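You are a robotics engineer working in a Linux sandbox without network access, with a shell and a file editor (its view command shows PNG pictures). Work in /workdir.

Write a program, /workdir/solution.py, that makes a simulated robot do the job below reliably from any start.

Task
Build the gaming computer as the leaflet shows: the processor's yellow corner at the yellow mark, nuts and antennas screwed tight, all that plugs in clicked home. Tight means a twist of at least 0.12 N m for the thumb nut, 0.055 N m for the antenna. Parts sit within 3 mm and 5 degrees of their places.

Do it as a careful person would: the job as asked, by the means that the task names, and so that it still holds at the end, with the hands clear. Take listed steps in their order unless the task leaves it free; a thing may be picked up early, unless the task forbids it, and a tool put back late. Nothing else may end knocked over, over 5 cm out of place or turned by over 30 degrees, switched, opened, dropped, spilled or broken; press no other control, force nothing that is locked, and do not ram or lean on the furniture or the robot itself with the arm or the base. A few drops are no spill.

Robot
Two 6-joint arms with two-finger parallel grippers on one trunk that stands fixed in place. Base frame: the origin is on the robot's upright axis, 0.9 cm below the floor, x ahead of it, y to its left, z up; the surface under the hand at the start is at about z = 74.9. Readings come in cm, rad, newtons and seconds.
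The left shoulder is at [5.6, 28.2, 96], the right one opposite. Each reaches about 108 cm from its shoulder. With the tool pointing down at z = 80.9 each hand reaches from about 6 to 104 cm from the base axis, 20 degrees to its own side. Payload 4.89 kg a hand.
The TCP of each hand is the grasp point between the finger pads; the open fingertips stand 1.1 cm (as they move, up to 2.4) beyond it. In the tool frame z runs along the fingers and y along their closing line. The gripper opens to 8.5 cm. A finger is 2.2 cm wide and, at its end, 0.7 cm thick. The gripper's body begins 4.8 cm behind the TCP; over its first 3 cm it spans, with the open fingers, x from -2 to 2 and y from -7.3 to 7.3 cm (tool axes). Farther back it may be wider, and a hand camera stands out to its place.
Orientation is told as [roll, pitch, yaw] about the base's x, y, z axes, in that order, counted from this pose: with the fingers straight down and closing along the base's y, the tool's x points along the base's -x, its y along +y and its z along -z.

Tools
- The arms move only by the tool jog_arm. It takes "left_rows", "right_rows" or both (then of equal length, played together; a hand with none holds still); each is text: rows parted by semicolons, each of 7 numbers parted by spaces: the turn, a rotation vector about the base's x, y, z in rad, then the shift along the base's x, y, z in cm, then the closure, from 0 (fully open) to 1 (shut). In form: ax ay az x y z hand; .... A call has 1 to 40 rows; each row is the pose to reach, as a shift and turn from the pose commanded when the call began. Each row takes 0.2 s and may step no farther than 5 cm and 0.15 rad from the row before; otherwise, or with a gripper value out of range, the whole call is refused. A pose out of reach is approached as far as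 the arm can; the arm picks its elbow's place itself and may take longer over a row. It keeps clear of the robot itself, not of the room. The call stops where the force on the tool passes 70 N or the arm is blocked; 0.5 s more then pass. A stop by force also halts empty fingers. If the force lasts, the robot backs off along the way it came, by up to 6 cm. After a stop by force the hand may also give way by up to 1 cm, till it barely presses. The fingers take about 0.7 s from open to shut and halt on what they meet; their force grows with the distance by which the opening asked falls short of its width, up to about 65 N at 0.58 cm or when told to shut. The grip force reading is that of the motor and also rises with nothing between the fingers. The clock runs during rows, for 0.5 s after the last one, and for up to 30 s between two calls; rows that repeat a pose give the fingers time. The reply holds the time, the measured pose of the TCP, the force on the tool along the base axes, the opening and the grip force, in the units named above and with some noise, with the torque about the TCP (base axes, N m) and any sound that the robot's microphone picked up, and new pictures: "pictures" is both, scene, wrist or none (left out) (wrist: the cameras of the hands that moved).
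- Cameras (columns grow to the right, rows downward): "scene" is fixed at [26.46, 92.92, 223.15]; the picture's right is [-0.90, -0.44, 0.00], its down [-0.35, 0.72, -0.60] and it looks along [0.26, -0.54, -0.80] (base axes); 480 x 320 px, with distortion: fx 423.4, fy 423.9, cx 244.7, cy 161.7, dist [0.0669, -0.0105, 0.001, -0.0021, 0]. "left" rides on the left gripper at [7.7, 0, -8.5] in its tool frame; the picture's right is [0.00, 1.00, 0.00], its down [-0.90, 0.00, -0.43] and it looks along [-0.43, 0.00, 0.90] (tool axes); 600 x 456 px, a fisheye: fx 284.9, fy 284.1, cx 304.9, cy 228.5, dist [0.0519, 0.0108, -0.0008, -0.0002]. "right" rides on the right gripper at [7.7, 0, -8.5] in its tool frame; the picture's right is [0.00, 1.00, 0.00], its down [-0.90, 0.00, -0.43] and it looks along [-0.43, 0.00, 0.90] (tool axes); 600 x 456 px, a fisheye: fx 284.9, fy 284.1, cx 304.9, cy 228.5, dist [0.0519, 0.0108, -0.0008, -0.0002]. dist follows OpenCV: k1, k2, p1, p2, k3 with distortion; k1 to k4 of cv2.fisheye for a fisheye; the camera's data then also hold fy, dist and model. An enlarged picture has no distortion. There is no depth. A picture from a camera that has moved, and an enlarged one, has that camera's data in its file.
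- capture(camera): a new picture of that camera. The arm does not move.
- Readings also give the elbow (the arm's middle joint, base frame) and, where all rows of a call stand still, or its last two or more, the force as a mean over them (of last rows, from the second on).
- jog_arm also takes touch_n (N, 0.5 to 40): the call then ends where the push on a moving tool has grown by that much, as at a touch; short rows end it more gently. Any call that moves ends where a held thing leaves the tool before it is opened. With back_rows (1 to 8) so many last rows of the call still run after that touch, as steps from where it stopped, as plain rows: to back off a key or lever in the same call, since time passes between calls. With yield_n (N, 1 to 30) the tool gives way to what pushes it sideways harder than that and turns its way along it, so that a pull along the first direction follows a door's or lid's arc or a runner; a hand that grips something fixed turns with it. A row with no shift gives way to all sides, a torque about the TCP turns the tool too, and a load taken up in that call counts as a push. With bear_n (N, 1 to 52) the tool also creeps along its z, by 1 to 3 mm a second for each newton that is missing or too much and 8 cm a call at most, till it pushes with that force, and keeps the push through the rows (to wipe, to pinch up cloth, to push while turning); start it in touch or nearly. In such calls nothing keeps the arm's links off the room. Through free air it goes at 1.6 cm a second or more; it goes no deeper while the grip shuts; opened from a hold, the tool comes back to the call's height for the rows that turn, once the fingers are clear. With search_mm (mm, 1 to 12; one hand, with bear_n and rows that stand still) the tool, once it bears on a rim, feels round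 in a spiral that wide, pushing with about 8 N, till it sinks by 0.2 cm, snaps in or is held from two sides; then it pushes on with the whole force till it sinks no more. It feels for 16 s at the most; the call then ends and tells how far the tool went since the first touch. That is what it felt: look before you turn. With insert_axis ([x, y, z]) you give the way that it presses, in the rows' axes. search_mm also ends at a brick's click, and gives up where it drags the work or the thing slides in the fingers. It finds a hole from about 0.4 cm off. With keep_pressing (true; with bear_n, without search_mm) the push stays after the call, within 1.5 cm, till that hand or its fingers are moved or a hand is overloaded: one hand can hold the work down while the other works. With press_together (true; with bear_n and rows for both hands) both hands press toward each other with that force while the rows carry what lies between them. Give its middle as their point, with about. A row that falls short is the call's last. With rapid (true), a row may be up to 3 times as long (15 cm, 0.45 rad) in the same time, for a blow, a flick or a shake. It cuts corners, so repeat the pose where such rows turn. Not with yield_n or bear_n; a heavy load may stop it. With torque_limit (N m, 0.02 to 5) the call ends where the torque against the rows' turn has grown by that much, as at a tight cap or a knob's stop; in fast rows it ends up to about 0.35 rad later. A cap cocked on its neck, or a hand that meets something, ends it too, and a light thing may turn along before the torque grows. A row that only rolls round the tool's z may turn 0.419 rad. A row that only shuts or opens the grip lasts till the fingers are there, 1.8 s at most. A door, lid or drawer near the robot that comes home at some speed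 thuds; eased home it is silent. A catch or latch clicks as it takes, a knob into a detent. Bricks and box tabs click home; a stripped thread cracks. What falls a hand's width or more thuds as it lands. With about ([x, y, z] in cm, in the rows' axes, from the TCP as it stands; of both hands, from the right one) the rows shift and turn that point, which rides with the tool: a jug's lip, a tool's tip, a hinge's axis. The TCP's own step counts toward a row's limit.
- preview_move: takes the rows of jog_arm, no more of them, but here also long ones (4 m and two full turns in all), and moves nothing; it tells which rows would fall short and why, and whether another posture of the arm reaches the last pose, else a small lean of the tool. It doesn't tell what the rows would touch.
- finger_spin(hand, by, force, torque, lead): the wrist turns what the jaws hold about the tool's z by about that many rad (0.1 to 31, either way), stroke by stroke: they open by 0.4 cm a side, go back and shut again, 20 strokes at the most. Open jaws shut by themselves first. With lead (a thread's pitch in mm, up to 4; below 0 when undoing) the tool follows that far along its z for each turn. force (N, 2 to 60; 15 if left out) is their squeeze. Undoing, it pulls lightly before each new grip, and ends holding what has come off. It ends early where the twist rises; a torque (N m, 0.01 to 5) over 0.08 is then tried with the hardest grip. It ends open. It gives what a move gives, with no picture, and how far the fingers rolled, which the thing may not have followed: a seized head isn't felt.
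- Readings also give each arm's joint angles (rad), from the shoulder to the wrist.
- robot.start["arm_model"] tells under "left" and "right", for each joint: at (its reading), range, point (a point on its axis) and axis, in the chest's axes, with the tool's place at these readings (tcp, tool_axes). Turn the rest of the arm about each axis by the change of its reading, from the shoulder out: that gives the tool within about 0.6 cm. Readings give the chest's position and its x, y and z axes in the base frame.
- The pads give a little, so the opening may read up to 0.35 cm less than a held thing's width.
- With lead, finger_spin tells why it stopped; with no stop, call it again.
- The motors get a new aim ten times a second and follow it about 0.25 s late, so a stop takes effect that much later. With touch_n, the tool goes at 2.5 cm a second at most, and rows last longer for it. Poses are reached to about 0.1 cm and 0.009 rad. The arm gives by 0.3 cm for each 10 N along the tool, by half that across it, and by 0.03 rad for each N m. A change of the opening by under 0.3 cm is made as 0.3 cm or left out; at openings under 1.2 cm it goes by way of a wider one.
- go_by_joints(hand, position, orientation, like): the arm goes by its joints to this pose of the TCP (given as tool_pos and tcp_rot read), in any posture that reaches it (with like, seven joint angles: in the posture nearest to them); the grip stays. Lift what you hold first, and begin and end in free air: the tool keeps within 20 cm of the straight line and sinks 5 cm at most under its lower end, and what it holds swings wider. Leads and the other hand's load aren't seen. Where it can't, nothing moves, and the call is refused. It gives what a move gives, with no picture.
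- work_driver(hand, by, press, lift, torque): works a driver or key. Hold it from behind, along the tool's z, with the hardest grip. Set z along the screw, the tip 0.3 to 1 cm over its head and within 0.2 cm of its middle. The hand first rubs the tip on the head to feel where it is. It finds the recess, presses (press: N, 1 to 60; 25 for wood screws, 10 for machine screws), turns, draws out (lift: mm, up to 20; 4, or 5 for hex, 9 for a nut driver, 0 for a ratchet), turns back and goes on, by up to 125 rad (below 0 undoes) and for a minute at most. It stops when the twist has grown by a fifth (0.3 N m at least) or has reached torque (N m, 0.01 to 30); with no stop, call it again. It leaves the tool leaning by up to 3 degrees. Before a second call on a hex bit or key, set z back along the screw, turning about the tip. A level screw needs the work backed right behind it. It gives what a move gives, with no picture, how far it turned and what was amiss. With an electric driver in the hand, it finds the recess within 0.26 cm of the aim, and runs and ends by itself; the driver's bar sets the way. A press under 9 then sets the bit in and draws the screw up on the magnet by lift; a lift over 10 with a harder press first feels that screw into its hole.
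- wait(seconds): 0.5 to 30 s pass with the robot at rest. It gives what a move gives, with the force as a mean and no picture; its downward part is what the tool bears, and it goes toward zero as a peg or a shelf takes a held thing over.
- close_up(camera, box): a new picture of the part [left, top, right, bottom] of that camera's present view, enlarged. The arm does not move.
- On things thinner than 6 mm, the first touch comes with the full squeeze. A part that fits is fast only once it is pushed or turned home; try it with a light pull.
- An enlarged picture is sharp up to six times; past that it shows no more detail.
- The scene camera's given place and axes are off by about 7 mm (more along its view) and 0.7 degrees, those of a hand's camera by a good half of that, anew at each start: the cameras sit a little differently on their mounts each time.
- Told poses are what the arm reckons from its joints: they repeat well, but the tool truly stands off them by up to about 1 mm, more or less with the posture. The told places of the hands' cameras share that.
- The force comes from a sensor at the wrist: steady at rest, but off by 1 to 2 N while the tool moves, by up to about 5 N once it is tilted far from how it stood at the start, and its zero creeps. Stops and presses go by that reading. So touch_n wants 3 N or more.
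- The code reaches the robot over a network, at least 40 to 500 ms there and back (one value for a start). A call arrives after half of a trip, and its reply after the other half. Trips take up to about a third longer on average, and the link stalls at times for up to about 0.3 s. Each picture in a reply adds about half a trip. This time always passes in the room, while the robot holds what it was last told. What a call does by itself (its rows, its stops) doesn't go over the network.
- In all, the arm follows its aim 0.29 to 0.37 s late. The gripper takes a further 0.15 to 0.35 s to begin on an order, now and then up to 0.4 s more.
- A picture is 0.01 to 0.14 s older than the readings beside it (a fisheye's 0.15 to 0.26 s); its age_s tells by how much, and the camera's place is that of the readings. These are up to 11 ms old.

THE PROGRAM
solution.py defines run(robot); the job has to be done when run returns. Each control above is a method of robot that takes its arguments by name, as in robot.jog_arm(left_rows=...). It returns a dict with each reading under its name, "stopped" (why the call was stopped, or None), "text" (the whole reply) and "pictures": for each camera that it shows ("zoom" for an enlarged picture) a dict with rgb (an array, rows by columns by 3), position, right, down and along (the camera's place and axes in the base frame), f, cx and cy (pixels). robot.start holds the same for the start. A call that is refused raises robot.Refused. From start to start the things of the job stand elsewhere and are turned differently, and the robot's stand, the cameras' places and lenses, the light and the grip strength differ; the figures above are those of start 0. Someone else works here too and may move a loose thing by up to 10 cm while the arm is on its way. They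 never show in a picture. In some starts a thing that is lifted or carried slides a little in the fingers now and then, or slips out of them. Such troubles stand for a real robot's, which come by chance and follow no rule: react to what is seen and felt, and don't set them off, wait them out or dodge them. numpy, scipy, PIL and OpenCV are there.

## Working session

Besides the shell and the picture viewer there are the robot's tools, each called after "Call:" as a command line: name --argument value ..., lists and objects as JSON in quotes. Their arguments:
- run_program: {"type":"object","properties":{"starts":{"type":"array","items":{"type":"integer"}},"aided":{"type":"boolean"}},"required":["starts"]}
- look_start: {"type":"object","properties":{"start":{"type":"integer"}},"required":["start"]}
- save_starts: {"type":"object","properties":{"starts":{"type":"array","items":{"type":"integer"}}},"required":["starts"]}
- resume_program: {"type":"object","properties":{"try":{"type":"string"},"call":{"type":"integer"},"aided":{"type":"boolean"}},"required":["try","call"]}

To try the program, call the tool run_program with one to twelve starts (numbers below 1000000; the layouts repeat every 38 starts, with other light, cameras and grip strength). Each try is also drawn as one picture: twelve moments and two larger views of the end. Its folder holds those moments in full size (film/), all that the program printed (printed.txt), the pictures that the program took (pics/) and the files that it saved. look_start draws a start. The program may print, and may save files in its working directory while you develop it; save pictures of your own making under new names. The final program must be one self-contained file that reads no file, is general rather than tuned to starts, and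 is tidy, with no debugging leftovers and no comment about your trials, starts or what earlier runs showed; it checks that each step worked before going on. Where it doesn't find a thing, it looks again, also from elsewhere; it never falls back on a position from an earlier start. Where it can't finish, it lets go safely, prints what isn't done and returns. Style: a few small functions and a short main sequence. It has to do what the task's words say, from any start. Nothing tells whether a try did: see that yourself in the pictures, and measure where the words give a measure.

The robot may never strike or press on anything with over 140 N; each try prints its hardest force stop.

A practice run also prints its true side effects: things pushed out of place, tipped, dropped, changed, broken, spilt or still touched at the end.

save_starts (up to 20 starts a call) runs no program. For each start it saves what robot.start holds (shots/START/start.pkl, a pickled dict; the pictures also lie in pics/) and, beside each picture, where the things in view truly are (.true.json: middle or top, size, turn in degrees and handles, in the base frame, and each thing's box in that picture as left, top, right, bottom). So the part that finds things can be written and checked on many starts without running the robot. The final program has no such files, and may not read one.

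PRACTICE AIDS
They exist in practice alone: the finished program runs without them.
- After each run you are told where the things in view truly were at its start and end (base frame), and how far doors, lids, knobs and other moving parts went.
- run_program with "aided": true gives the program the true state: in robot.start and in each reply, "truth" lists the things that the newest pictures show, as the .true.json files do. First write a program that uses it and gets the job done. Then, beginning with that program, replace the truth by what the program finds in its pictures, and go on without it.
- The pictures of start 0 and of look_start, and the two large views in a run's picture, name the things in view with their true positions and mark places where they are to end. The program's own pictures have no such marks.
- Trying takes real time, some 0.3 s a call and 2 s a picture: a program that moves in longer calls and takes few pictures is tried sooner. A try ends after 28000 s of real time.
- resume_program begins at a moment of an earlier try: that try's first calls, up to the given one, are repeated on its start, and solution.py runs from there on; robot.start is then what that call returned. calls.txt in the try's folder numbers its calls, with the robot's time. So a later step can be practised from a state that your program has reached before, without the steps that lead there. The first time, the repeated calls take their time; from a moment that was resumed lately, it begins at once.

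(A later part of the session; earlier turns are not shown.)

```bash
cd /workdir && cat src/a_geom.py src/b_shapes.py src/c_arm.py
```

```text
"""Builds the gaming computer of the leaflet with two arms and their hand cameras.

Every thing is a model of boxes and rods. The hand cameras fit these models to their pictures, a planner picks
an arm and a grip that is free of collisions at both ends, and each part is checked once it is in its seat.
Lengths are in cm, angles in rad; poses are 4 x 4 matrices in the base frame.
"""
import functools
import itertools
from dataclasses import dataclass, replace

import cv2
import numpy as np
from scipy.optimize import least_squares
from scipy.spatial import ConvexHull
from scipy.spatial.transform import Rotation

X, Y, Z = np.eye(3)
DOWN = np.diag([-1.0, 1, -1, 1])
NOTHING = np.zeros((0, 4, 3))
RANDOM = np.random.default_rng(0)


class Trouble(Exception):
    """A step did not work. cost: how much of the patience for a part that uses up."""

    def __init__(self, reason, cost=4):
        super().__init__(reason)
        self.cost = cost


# ---------------------------------------------------------------------------------------------------- geometry

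def pose(shift=(0, 0, 0), turn=(0, 0, 0)):
    """Poses from shifts and rotation vectors."""
    shift, turn = np.broadcast_arrays(np.asarray(shift, float), np.asarray(turn, float))
    T = np.tile(np.eye(4), shift.shape[:-1] + (1, 1))
    T[..., :3, :3] = Rotation.from_rotvec(turn.reshape(-1, 3).copy()).as_matrix().reshape(shift.shape + (3,))
    T[..., :3, 3] = shift
    return T


def from_axes(x, y, z, origin=(0, 0, 0)):
    u, _, v = np.linalg.svd(np.c_[x, y, z])
    T = np.eye(4)
    T[:3, :3], T[:3, 3] = u @ v, origin
    return T


def yawed(angles):
    return pose(turn=np.multiply.outer(angles, Z))


def scaling(factor):
    return np.diag([factor, factor, factor, 1.0])


def inv(T):
    return np.linalg.inv(T)


def apply(T, points):
    return np.asarray(points, float) @ T[:3, :3].T + T[:3, 3]


def carry(T, rows):
    """Moves items that consist of a point followed by vectors, by one pose or by many."""
    *sets, count, each, _ = rows.shape
    moved = rows.reshape(*sets, count * each, 3) @ np.swapaxes(T[..., :3, :3], -1, -2).copy()
    moved = moved.reshape(*moved.shape[:-2], count, each, 3)
    moved[..., 0, :] += T[..., None, :3, 3]
    return moved


def about(point, change):
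    """The motion that shifts by change[:3] and turns by change[3:] about a point."""
    return pose(point + change[..., :3], change[..., 3:6]) @ pose(-point)


def rotvec(T):
    return Rotation.from_matrix(T[..., :3, :3]).as_rotvec()


def norm(v):
    return np.sqrt(dot(v, v))


def dot(a, b):
    return np.einsum("...i,...i", a, b)


def unit(v):
    return v / (norm(v)[..., None] + 1e-12)


def gap(A, B):
    """How far apart two poses are: the distance and the angle."""
    return norm(A[..., :3, 3] - B[..., :3, 3]), norm(rotvec(inv(A) @ B))


def corners(solids):
    signs = np.array([(1, *s) for s in itertools.product((-1, 1), repeat=3)])
    return (signs @ solids).reshape(solids.shape[:-3] + (-1, 3))


def clearance(movers, obstacles, enough=1.5):
    """For each set of boxes in movers, its distance from the obstacle boxes (a box: its middle and half axes)."""
    result = np.full(len(movers), float(enough))
    axes, halves = unit(obstacles[:, 1:]), norm(obstacles[:, 1:])
    for first in range(0, len(movers), 200):
        chunk = movers[first:first + 200]
        local = np.tensordot(chunk[:, :, 0], axes, (2, 2)) - dot(obstacles[:, :1], axes)
        rough = norm(np.maximum(abs(local) - halves, 0)) - norm(norm(chunk[:, :, 1:]))[..., None]
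        i, j, n = np.nonzero(rough < enough)
        spans, apart = np.concatenate([chunk[i, j, 1:], obstacles[n, 1:]], 1), chunk[i, j, :1] - obstacles[n, :1]
        near = separation(unit(spans), spans, apart) < enough
        i, spans, apart = i[near], spans[near], apart[near]
        crossed = np.cross(spans[:, :3, None], spans[:, None, 3:]).reshape(-1, 9, 3) + 1e-6 * X
        np.minimum.at(result, first + i, separation(unit(np.concatenate([spans, crossed], 1)), spans, apart))
    return result


def separation(directions, spans, apart):
    return (abs(dot(directions, apart)) - abs(directions @ np.swapaxes(spans, 1, 2)).sum(2)).max(1)


def hidden(points, eye, solids):
    """Which points lie behind one of the boxes, seen from the eye."""
    if not len(points):
        return np.zeros(0, bool)
    sight, offset = unit(points.mean(0) - eye), solids[:, 0] - eye
    solids = solids[norm(np.cross(offset, sight)) < norm(norm(solids[:, 1:])) + norm(np.ptp(points, axis=0))]
    halves = norm(solids[:, 1:])
    axes = unit(solids[:, 1:]) / np.maximum(halves - 0.02, 0.01)[..., None]
    start = np.tensordot(points, axes, (1, 2)) - dot(solids[:, :1], axes)
    way = dot(eye - solids[:, :1], axes) - start + 1e-9
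    enter, leave = ((-np.sign(way) - start) / way).max(2), ((np.sign(way) - start) / way).min(2)
    return ((enter < leave) & (leave > 0) & (leave < 1) & (enter < 0.9)).any(1)


# ------------------------------------------------------------------------------------------------------ shapes

COLOURS = {"black": (52, 51, 50), "grey": (115, 114, 114), "white": (222, 222, 220), "board": (80, 160, 110),
           "green": (55, 195, 95), "teal": (15, 115, 90), "tray": (90, 120, 165), "blue": (25, 60, 155),
           "purple": (85, 35, 135), "red": (165, 45, 35), "orange": (205, 105, 35), "yellow": (215, 190, 55),
           "gold": (165, 135, 35)}


@dataclass
class Shape:
    """Edge samples (point, direction, two face normals) with their radii, skin samples (point, normal times area)
    with their colours, boxes that hold the thing and boxes that lie within it."""
    edges: np.ndarray
    radii: np.ndarray
    skin: np.ndarray
    colours: np.ndarray
    solids: np.ndarray
    cores: np.ndarray

    def moved(self, T):
        return Shape(carry(T, self.edges), self.radii, carry(T, self.skin), self.colours, carry(T, self.solids),
                     carry(T, self.cores))


def joined(*shapes):
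    return Shape(*(np.concatenate(arrays) for arrays in zip(*(vars(shape).values() for shape in shapes))))


def box(x0, x1, y0, y1, z0, z1):
    low, high = np.array([x0, y0, z0]), np.array([x1, y1, z1])
    return np.vstack([(low + high) / 2, np.diag(abs(high - low) / 2)])


def spread(start, end, step):
    count = max(1, int(norm(end - start) / step))
    return start + np.outer((np.arange(count) + 0.5) / count, end - start)


def prism(outline, z0, z1, colour, core=1.0, radius=0.0):
    """An upright convex prism; with no height, a mark that is printed on a face."""
    low = np.c_[outline, np.full(len(outline), z0)]
    rise, middle, size = (z1 - z0) * Z, low.mean(0), np.ptp(low, axis=0)
    normals = unit(np.cross(np.roll(low, -1, 0) - low, Z))
    step = np.clip(size[:2].min() / 8, 0.6, 1.5)
    edges, skin = [], []
    for p, q, normal, before in zip(low, np.roll(low, -1, 0), normals, np.roll(normals, 1, 0)):
        lines = [(p + rise, q + rise, Z, normal), (p, q, -Z, normal), (p, p + rise, normal, before)]
        for start, end, a, b in lines if z1 > z0 else [(p, q, Z, Z)]:
            run = unit(end - start)
            edges += [(point, run, a, b) for point in spread(start + radius * run, end - radius * run, 0.3)]
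        wall = [point for foot in spread(p, q, step) for point in spread(foot, foot + rise, step)]
        skin += [(point, normal * norm(q - p) * (z1 - z0) / len(wall)) for point in wall if z1 > z0]
    half = size * core / 2
    lid = [point for row in spread(middle - half * X, middle + half * X, step)
           for point in spread(row - half * Y, row + half * Y, step)]
    area = size[0] * size[1] * core / len(lid)
    skin += [(point + rise, Z * area) for point in lid] + [(point, -Z * area) for point in lid if z1 > z0]
    solids, cores = (np.array([np.vstack([middle + rise / 2, np.diag(size * share + rise) / 2])])[:int(z1 > z0)]
                     for share in (1, core))
    skin = np.array(skin)[:len(skin) if colour else 0]
    return Shape(np.array(edges), np.full(len(edges), radius), skin, np.full(len(skin), colour, "U8"), solids, cores)


def block(x, y, width, depth, z0, z1, colour=None, radius=0.0):
    outline = [x, y] + np.array([(-1, -1), (1, -1), (1, 1), (-1, 1)]) * [width / 2, depth / 2]
    return prism(outline, z0, z1, colour, radius=radius)


def rod(x, y, diameter, z0, z1, colour=None):
    angles = np.linspace(0, 2 * np.pi, 12 if diameter < 1 else 24, endpoint=False)
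    return prism([x, y] + diameter / 2 * np.c_[np.cos(angles), np.sin(angles)], z0, z1, colour, core=0.7)


def socket(x, y, width, depth, z0, z1, colour, wall=0.34):
    """A rim with a chamfered mouth, for a plug of the given width and depth."""
    return joined(block(x, y, width + 2 * wall, depth + 2 * wall, z0, z1, colour),
                  block(x, y, width + 0.3, depth + 0.3, z1, z1))


def hull(*sides):
    """A box for the jaws to take that has no edges of its own."""
    return Shape(NOTHING, np.zeros(0), NOTHING[:, :2], np.zeros(0, "U8"), box(*sides)[None], NOTHING)


def corner_mark(x, y, z):
    return prism(np.array([(x, y), (x + 0.7, y), (x, y + 0.7)]), z, z, "yellow", core=0.4)


def dots(middle, half):
    return middle + np.outer(np.linspace(-1, 1, 30), half)


def tray(*fittings):
    rims = [block(*side, 0, 1.0) for s in (-1, 1) for side in ((12.35 * s, 0, 0.5, 25), (0, 13.35 * s, 23, 0.5))]
    return joined(block(0, 0, 24.4, 26.4, 0, 0.4, "tray"), *rims, *fittings)


POWER_BUTTON = hull(13.2, 14.9, 6.7, 8.4, 3.5, 4.3)
FRAME = joined(
    block(0, 0, 32.9, 20.9, 0.8, 1.2, "grey"), block(-5.32, 0, 21.85, 19.6, 1.84, 2, "board"),
    block(-15, 3.2, 1.59, 12.46, 2, 3.6, "white"), block(11.6, 6.2, 8.36, 6.95, 1.2, 3.58, "grey"),
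    block(11.6, -4.8, 8.39, 10, 1.2, 1.8, "grey"), socket(9.8, 6.2, 1.2, 0.45, 3.58, 4.43, "black"),
    socket(-7.8, 3.6, 4, 4, 2, 2.53, "white"), socket(-8.5, -5, 3.4, 3.4, 2, 2.27, "grey", 0.21),
    POWER_BUTTON,
    socket(2.2, -5.8, 5, 0.8, 2, 3, "black"), socket(2.6, -8.7, 2.2, 0.16, 2, 2.8, "black"),
    socket(-8.3, -8.2, 8.4, 0.16, 2, 2.8, "black"), corner_mark(-10.7, 0.7, 2.01),
    *(socket(11.6, y, 7, 0.7, 1.8, 3.61, "black") for y in (-8.2, -4.8, -1.4)),
    *(block(x, 2.6, 0.84, 14, 2, 2.55, "white") for x in (0.8, 3.6)),
    *(rod(x, 3.6, *size, "white") for x in (-12.8, -2.8) for size in ((0.79, 2, 3.02), (0.42, 3.02, 4.55))),
    *(rod(-15, y, 0.43, 3.6, 4.6, "gold") for y in (-2, 8.5)))
LEFT_TRAY = tray(block(-7, -8.8, 2.4, 2.4, 0.4, 1.2, "grey"))
RIGHT_TRAY = tray(
    block(6.5, -10, 6.36, 2.11, 0.4, 1.51, "grey"), block(6.5, -6.2, 3.55, 1.49, 0.4, 1.32, "grey"),
    block(-0.5, -9, 2.54, 1.8, 0.4, 1.35, "grey"), block(-2, 10.4, 12.6, 4.3, 0.4, 1.33, "grey"),
    *(block(x, -4, 1.49, 14.6, 0.4, 1.1, "grey") for x in (-9.2, -5.2)),
    *(block(6, y, 8.35, 2.04, 0.4, 2.33, "grey") for y in (-2.2, 1.4, 5)))
LEAFLET = joined(block(0, 15.3, 42, 29.7, -0.3, 0, "white").moved(pose(turn=np.pi / 3 * X)), hull(-21, 21, 2, 31, 0, 3))
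STANDING = from_axes(X, Z, -Y)


@dataclass
class Kind:
    """A sort of part, upright with the origin under its middle.

    grips: which of its boxes the jaws take to mount it, along which axis, how deep from its top, and at what cost.
    mouth: how high over home it meets its seat. rests: how high it may stay once it has gone in by a light push.
    turns: in how many ways it fits. torque: the twist that counts as tight.
    mistaken: the axis of a half turn after which it looks much the same but doesn't fit.
    telltales: rows of points on it that cross a mark, a notch, lettering or blades, but not after that half turn.
    sure: the least score in the pictures that nothing else on the table gets."""
    shape: Shape
    grips: tuple
    mouth: float
    rests: float
    turns: int = 1
    clicks: bool = True
    torque: float = 0
    mistaken: tuple = (0, 0, 0)
    telltales: tuple = ()
    sure: float = 0.62


PROCESSOR = Kind(
    joined(block(0, 0, 3.6, 2.92, 0.17, 0.5, "white", 0.06), block(0, 0, 4, 4, 0, 0.17, "board"),
           corner_mark(-1.95, -1.95, 0.18)),
    ((0, 1, 0.3, 0),), 0.3, 0.25, clicks=False, sure=0.77,
    mistaken=(0, 0, 1), telltales=(dots((-1.4, -1.78, 0.18), 0.4 * X),))
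COOLER = Kind(
    joined(block(0, 0, 5.5, 10.96, 0.6, 3.2, "grey"), block(0, 0, 4, 4, 0, 0.6, "orange"),
           block(0, 0, 11.53, 1.55, 0.3, 0.6, "white"), *(rod(x, 0, 0.6, 0.6, 0.6) for x in (-5, 5)),
           *(block(0, y, 4, 0.125, 3.2, 3.2) for y in 0.3305 * (np.arange(1, 33) - 16.5)),
           *(block(x, 0, 0.22, 10.96, 3.2, 3.45, "black") for x in (-2.64, 2.64)),
           *(block(0, y, 5.5, d, 3.2, 3.45, "black") for y, d in ((-5.37, 0.22), (0, 0.5), (5.37, 0.22)))),
    ((0, 0, 1.5, 0),), 1.6, 0.4, turns=2, clicks=False)
NUT = Kind(
    joined(rod(0, 0, 1.84, 3, 4.4, "gold"), rod(0, 0, 1.1, 0, 3, "gold"), rod(0, 0, 0.47, 4.4, 4.4)),
    ((0, 0, 1.2, 0),), 1.2, 0.8, turns=24, clicks=False, torque=0.12)
FAN = Kind(
    joined(block(0, 0, 5, 5, 0, 1.5, "black"), rod(0, 0, 4.7, 1.5, 1.5, "white"), rod(0, 0, 1.7, 1.47, 1.47),
           joined(rod(0, 0, 4.7, 0, 0, "white"), rod(0, 0, 1.7, 0, 0)).moved(DOWN)),
    ((0, 0, 0.9, 0), (0, 1, 0.9, 0)), 0.3, 0.1, turns=4, sure=0.77, mistaken=(1, 0, 0),
    telltales=(np.vstack([dots(1.51 * Z, 2.1 * X), dots((2.1, 2.1, 1.51), 0.1 * X)]), dots(-0.01 * Z, 1.5 * (X + Y))))
HEAT_SINK = Kind(
    joined(hull(-1.7, 1.7, -1.7, 1.7, 0, 1.5), block(0, 0, 3.4, 3.4, 0, 0.23, "blue"),
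           *(block(0, 0.41 * n, 3.4, 0.12, 0.23, 1.5, "blue") for n in range(-4, 5))),
    ((0, 0, 1.0, 0), (0, 1, 1.0, 1)), 0.4, 0.2, turns=2)
MEMORY = Kind(
    joined(block(0, 0, 0.66, 13.33, 0.66, 3.62, "red", 0.13), hull(-0.37, 0.37, -5, 5, 0, 3.9),
           block(0, 0, 0.74, 10.05, 3.12, 3.9, "white", 0.05),
           block(0, -2.81, 0.13, 7.71, 0, 0.66, "yellow"), block(0, 4.01, 0.13, 5.31, 0, 0.66, "yellow")),
    ((0, 0, 1.3, 0),), 0.54, 0.35,
    mistaken=(0, 0, 1), telltales=tuple(dots((x, 1.2, 0.25), 0.4 * Y) for x in (-0.08, 0.08)))
SOUND_CARD = Kind(
    joined(block(0, 0, 5.4, 0.16, 0.83, 4.96, "blue"), block(0, 0, 4.6, 1.04, 0.83, 4.55, "white"),
           block(0, 0, 2.2, 0.16, 0, 0.83, "yellow")),
    ((1, 1, 1.6, 0), (0, 0, 2.2, 1)), 0.79, 0.55, turns=2)
POWER_MODULE = Kind(
    joined(block(0, 0, 5.3, 1.4, 1.08, 3.4, "yellow", 0.13), block(0, 0, 5, 0.8, 0, 1.08, "yellow")),
    ((0, 0, 1.9, 0), (0, 1, 1.9, 0.5)), 0.99, 0.6, turns=2)
GRAPHICS_CARD = Kind(
    joined(hull(-7.5, 7.5, -1.9, 0.42, 0.85, 6.8), hull(-4.2, 4.2, -1.9, 0.42, 0, 6.8),
           block(0, 0, 15, 0.17, 0.85, 6.8, "board"), block(0, -0.99, 14.5, 1.82, 0.9, 6.55, "black", 0.18),
           block(0, 0.25, 14.5, 0.34, 0.9, 6.56, "white"), block(0, -1.02, 10, 1.2, 6.55, 6.69),
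           block(-3.69, 0, 1.02, 0.16, 0, 0.85, "yellow"), block(0.66, 0, 7.08, 0.16, 0, 0.85, "yellow"),
           *(rod(x, 3.78, size, 1.9, 1.9, colour).moved(STANDING)
             for x in (-3.6, 3.6) for size, colour in ((5.04, "grey"), (1.63, "orange")))),
    ((0, 1, 2.4, 0),), 0.79, 0.5)
FLASH_KEY = Kind(
    joined(block(0, 0, 1.8, 0.87, 1.12, 5.1, "green", 0.25), block(0, 0, 1.2, 0.45, 0, 1.12, "yellow")),
    ((0, 0, 2.2, 0), (0, 1, 2.2, 0.5)), 0.87, 0.53, turns=2)
ANTENNA = Kind(
    joined(rod(0, 0, 1.27, 1.13, 8.25, "black"), rod(0, 0, 1.3, 0, 1.13, "gold"), hull(-0.3, 0.3, -0.3, 0.3, 8, 8.7)),
    ((0, 0, 2.2, 0),), 1.0, 0.6, turns=24, clicks=False, torque=0.055, sure=0.72)


def drive(colour):
    return Kind(block(0, 0, 7, 0.7, 0, 10, colour, 0.1), ((0, 0, 2.6, 0), (0, 1, 2.6, 1)), 1.82, 1.4, turns=2,
                mistaken=(1, 0, 0), telltales=tuple(dots((0, y, 7.8), 1.8 * X) for y in (-0.36, 0.36)))


# The leaflet's steps in order: name, kind, tray, place in that tray, seat in the frame or, for a fan, on the cooler.
STEPS = (
    ("processor", PROCESSOR, "left", (-7, -8.8, 1.2), (-7.8, 3.6, 2.3)),
    ("cooler", COOLER, "left", (4.5, -4.5, 0.4), (-7.8, 3.6, 2.8)),
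    ("first thumb nut", NUT, "left", (-4.5, -3, 0.4), (-12.8, 3.6, 3.4)),
    ("second thumb nut", NUT, "left", (-9, -3, 0.4), (-2.8, 3.6, 3.4)),
    ("first fan", FAN, "left", (8, 8, 0.4), (0, 2.75, 3.15)),
    ("second fan", FAN, "left", (1.2, 8, 0.4), (0, -2.75, 3.15)),
    ("heat sink", HEAT_SINK, "left", (-6.8, 3.5, 0.4), (-8.5, -5, 2.25)),
    ("first memory stick", MEMORY, "right", (-9.2, -4, 0.45), (0.8, 2.6, 2)),
    ("second memory stick", MEMORY, "right", (-5.2, -4, 0.45), (3.6, 2.6, 2)),
    ("power module", POWER_MODULE, "right", (6.5, -10, 0.45), (2.2, -5.8, 2)),
    ("sound card", SOUND_CARD, "right", (6.5, -6.2, 0.45), (2.6, -8.7, 2)),
    ("graphics card", GRAPHICS_CARD, "right", (-2, 10.4, 0.45), (-8.3, -8.2, 2)),
    ("purple drive", drive("purple"), "right", (6, -2.2, 0.4), (11.6, -1.4, 1.8)),
    ("orange drive", drive("orange"), "right", (6, 1.4, 0.4), (11.6, -8.2, 1.8)),
    ("teal drive", drive("teal"), "right", (6, 5, 0.4), (11.6, -4.8, 1.8)),
    ("flash key", FLASH_KEY, "right", (-0.5, -9, 0.45), (9.8, 6.2, 3.6)),
    ("first antenna", ANTENNA, "left", (-4.5, 10, 0.4), (-15, 8.5, 3.6)),
    ("second antenna", ANTENNA, "left", (-9, 10, 0.4), (-15, -2, 3.6)))


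def fingertip(opening):
    """How far the fingertips stand beyond the TCP."""
    return np.sqrt(5.7 ** 2 - (opening / 2 - 0.6) ** 2) - 3.27


def open_pads():
    """The two pads of the open hand as its camera sees them, in tool axes."""
    angles, tip = np.linspace(0, np.pi / 2, 5), fingertip(8.5)
    corner = [0.61, tip - 0.49] + 0.49 * np.c_[np.cos(angles), np.sin(angles)]
    outline = np.vstack([(-1.1, tip - 3.73), (1.1, tip - 3.73), corner, corner[::-1] * [-1, 1]])
    pad = joined(prism(outline, 4.26, 4.41, None, 0.9), prism(outline, 4.41, 4.92, None, 0.9)).moved(STANDING)
    return joined(pad, pad.moved(pose(turn=np.pi * Z)))


def gripper(opening):
    """The boxes of a hand in its tool axes: four for the pads, two for their backs, and then the rest."""
    y, tip = opening / 2, fingertip(opening)
    finger = [(0.7, y, y + 0.75, tip - 3.8, tip), (1.1, y, y + 0.75, tip - 3.8, tip - 0.4),
              (0.75, y + 0.7, y + 1.35, tip - 3.9, tip - 0.65),
              (1.45, y + 0.3, 0.85 * y + 3.8, tip - 5.6, tip - 3.8), (2, y + 0.3, 0.5 * y + 5.3, tip - 7.5, tip - 5.6)]
    body = [(-2, 2, -3.8, 3.8, -8, -4.9), (-2, 2, -7.3, 7.3, -10.8, tip - 7.5), (-5.5, 3.3, -3.8, 3.8, -11.6, -7.9),
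            (6.2, 9.8, -1.6, 1.6, -12, -8.1), (3, 7, -1.6, 1.6, -13.5, -10), (-3.9, 3.9, -3.9, 3.9, -30, -10.3)]
    return np.array([box(-x, x, side * y0, side * y1, z0, z1) for x, y0, y1, z0, z1 in finger for side in (-1, 1)]
                    + [box(*sides) for sides in body])


# -------------------------------------------------------------------------------------------------------- arms

UPPER_ARM, FOREARM, SIDE_STEP, WRIST, HAND = 42.5, 39.2, 13.4, 10.0, 24.2
STRETCH, WIDEST, SLACK, DRIFT = UPPER_ARM + FOREARM - 0.6, 8.5, 0.7, 0.007


def camera_pose(picture):
    return from_axes(picture["right"], picture["down"], picture["along"], picture["position"])


def in_reach(postures):
    """These postures, drawn in as far as the arm's length asks."""
    postures = np.array(postures)
    postures[..., 1] = np.clip(postures[..., 1], 22, np.sqrt(STRETCH ** 2 - postures[..., 2] ** 2))
    return postures


class Arm:
    """One arm. Its posture is told by six numbers: the azimuth of the arm's plane, the wrist's radius and height
    in that plane, and the wrist's pitch, swing and roll."""

    def __init__(self, robot, side):
        self.robot, self.side, self.sign = robot, side, 1 if side == "left" else -1
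        self.base = np.array([6, 42 * self.sign, 96.0])
        self.load = self.hold = self.grip = None
        self.clicks = self.push = 0
        self.read(robot.start)
        self.aim, self.opening = self.tool, WIDEST
        self.mount, self.lens = inv(self.tool) @ camera_pose(robot.start["pictures"][side]), np.eye(4)

    def read(self, reply):
        turn = Rotation.from_euler("xyz", reply[self.side + "_tcp_rot"]).as_rotvec()
        self.tool = pose(reply[self.side + "_tool_pos"], turn) @ DOWN
        self.width, self.squeeze = reply[self.side + "_gripper_width"], reply[self.side + "_finger_force"]
        self.force, self.torque = np.array([reply[self.side + "_force"], reply[self.side + "_wrist_torque"]])
        self.clicks += "snap" in str(reply.get("heard"))
        if self.load:
            self.load.pose = self.tool @ self.hold
            if not self.holds(self.grip):
                self.load.pose = pose(-60 * Z) @ self.load.pose  # out of the way until it is found
                self.load.holder = self.load = None
                self.aim = self.tool
                raise Trouble("it slipped out of the fingers")
        return reply

    def holds(self, grip):
        return self.squeeze > 5 and max(grip.width - 0.6, 0.3) < self.width < grip.width + 0.4

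    def twist(self, point):
        """The torque on the tool about the upright through a point."""
        return (self.torque + np.cross(self.tool[:3, 3] - point, self.force) / 100)[2]

    def posture(self, tool):
        wrist = tool[..., :3, 3] - HAND * tool[..., :3, 2] - self.base
        radius = np.sqrt(np.maximum(dot(wrist[..., :2], wrist[..., :2]) - SIDE_STEP ** 2, 1))
        azimuth = np.arctan2(wrist[..., 1], wrist[..., 0]) + self.sign * np.arctan2(SIDE_STEP, radius)
        local = pose(turn=-azimuth[..., None] * Z) @ tool @ DOWN
        dip, swing, roll = Rotation.from_matrix(local[..., :3, :3]).as_euler("YXZ").T
        return np.stack([azimuth, radius - WRIST * np.cos(dip), wrist[..., 2] + WRIST * np.sin(dip), -dip, swing, roll], -1)

    def wrist_pose(self, posture, pitch):
        azimuth, radius, height = posture.T[:3, ..., None]
        place = radius * X - self.sign * SIDE_STEP * Y + height * Z
        return pose(self.base, azimuth * Z) @ pose(place, -pitch[..., None] * Y)

    def tool_at(self, posture):
        swing, roll = posture.T[4:, ..., None]
        wrist = self.wrist_pose(posture, posture[..., 3])
        return wrist @ pose(WRIST * X, swing * X) @ pose(-HAND * Z, roll * Z) @ DOWN

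    def above(self, tool, height):
        return self.tool_at(in_reach(self.posture(pose(height * Z) @ tool)))

    def links(self, posture):
        """The poses of the upper arm, at the shoulder, and of the forearm, at the wrist."""
        span = np.clip(norm(posture[..., 1:3]), 5, STRETCH)
        slope = np.arctan2(posture[..., 2], posture[..., 1])
        up, down = (np.arccos((a ** 2 + span ** 2 - b ** 2) / (2 * a * span))
                    for a, b in ((UPPER_ARM, FOREARM), (FOREARM, UPPER_ARM)))
        return self.wrist_pose(posture * [1, 0, 0, 0, 0, 0], slope + up), self.wrist_pose(posture, slope - down)

    def spare(self, tool):
        """How much reach is left at these poses; below zero where a joint would be beyond its range or the
        camera would meet the forearm."""
        posture = self.posture(tool)
        _, radius, height, pitch, swing, roll = posture.T
        camera = (inv(self.links(posture)[1]) @ tool @ self.mount)[..., :3, 3] - self.sign * SIDE_STEP * Y
        allowed = (abs(roll) < 2.97) & (abs(swing) < 1.15) & (pitch > -1) & (pitch < 1.8) & (radius > 20)
        allowed &= norm(camera - np.minimum(camera, 0) * X) > 11
        return np.where(allowed, STRETCH - np.hypot(radius, height), -9)

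    def solids(self, tools, hand=None):
        """The boxes of the hand and the arm at each of these poses."""
        posture, s = self.posture(tools), self.sign
        wrist = np.array([box(-5.8, 7, -4, 4, -4, 4), box(-4, 4, 4 * s, 18.5 * s, -4, 4)])
        forearm = np.array([box(-FOREARM, 6, 8.5 * s, 18 * s, -4.4, 4.4), box(-4.4, 4.4, 6 * s, 20 * s, -6, 6)])
        upper_arm = np.array([box(0, 37, -5.5, 5.5, -5.5, 5.5), box(36, UPPER_ARM + 6, -8 * s, 18 * s, -6, 6)])
        return np.concatenate([carry(tools, gripper(self.width) if hand is None else hand),
                               carry(self.wrist_pose(posture, posture[:, 3]), wrist),
                               *map(carry, self.links(posture), (upper_arm, forearm))], 1)

    @property
    def body(self):
        return self.solids(self.tool[None])[0]

    @property
    def pads(self):
        return self.tool @ pose((fingertip(self.width) - 1) * Z)

    def jog(self, tools, **options):
        """Plays these poses as rows, in as many calls as it takes or until a call is stopped; returns why, if so."""
        for first in range(0, len(tools), 40):
            chunk = np.array(tools[first:first + 40])
            rows = np.c_[rotvec(chunk @ inv(self.aim)), chunk[:, :3, 3] - self.aim[:3, 3],
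                         np.full(len(chunk), 1 - self.opening / WIDEST)]
            text = ";".join(" ".join(f"{number:.5f}" for number in row) for row in rows)
            reply = self.read(self.robot.jog_arm(**{self.side + "_rows": text}, **options))
            distance, angle = gap(self.tool, chunk[-1])
            if reply["stopped"] or distance > 0.8 or angle > 0.06:
                self.aim = self.tool
                return reply["stopped"] or "it fell short"
            self.aim = chunk[-1]
        return None

    def line(self, goal, step=2.0, rest=1, **options):
        """Moves the tool straight to a pose."""
        distance, angle = gap(self.aim, goal)
        count = int(max(distance / step, angle / 0.1)) + 1
        change = np.r_[goal[:3, 3] - self.aim[:3, 3], rotvec(goal @ inv(self.aim))]
        shares = np.minimum(np.arange(1, count + rest + 1) / count, 1)
        return self.jog(about(self.aim[:3, 3], np.outer(shares, change)) @ self.aim, **options)

    def shift(self, by, **options):
        return self.line(pose(by) @ self.aim, **options)

    def jaws(self, opening):
        self.opening = float(np.clip(opening, 0, WIDEST))
        return self.jog([self.aim] * 2)

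    def bear(self, tools, force):
        self.jog(tools, bear_n=force, insert_axis=[0, 0, -1])
        self.aim, self.push = self.tool, force

    def press(self, force, circling=0):
        """Bears down with a force, standing still or in circles of so many cm that help a part off a rim.
        A push bends the arm outward, so the tool is drawn in to match."""
        draw = DRIFT * (force - self.push) * yawed(self.posture(self.aim)[0])[:3, 0]
        phase = np.linspace(0, 8 * np.pi, 36 if circling else 6)[:, None]
        circle = np.c_[np.cos(phase) * X + np.sin(phase) * Y, np.sin(1.5 * phase) * Z / 16]
        change = circling * np.sin(phase / 8) * circle - np.minimum(phase / 12, 1) * np.r_[draw, 0 * Z]
        self.bear(about(self.aim[:3, 3], change) @ self.aim, force)

    def ease_off(self):
        """Ends a press, which has led the commanded pose far beyond the true one."""
        self.press(1.5)

    def let_go(self, holder):
        self.load.holder, self.load = holder, None
        self.jaws(self.width + SLACK)

    def path(self, postures):
        """The tool's poses along straight lines between postures, at most one row apart."""
        tools = []
        for start, end in zip(postures, postures[1:]):
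            probe = self.tool_at(np.linspace(start, end, 13))
            distance, angle = gap(probe[:-1], probe[1:])
            count = int(12 * max(distance.max() / 4.4, angle.max() / 0.135)) + 1
            shares = np.r_[np.arange(count) + 0.5, count] / count
            tools += list(self.tool_at(start + np.outer(shares, end - start)))
        return np.array(tools)
```

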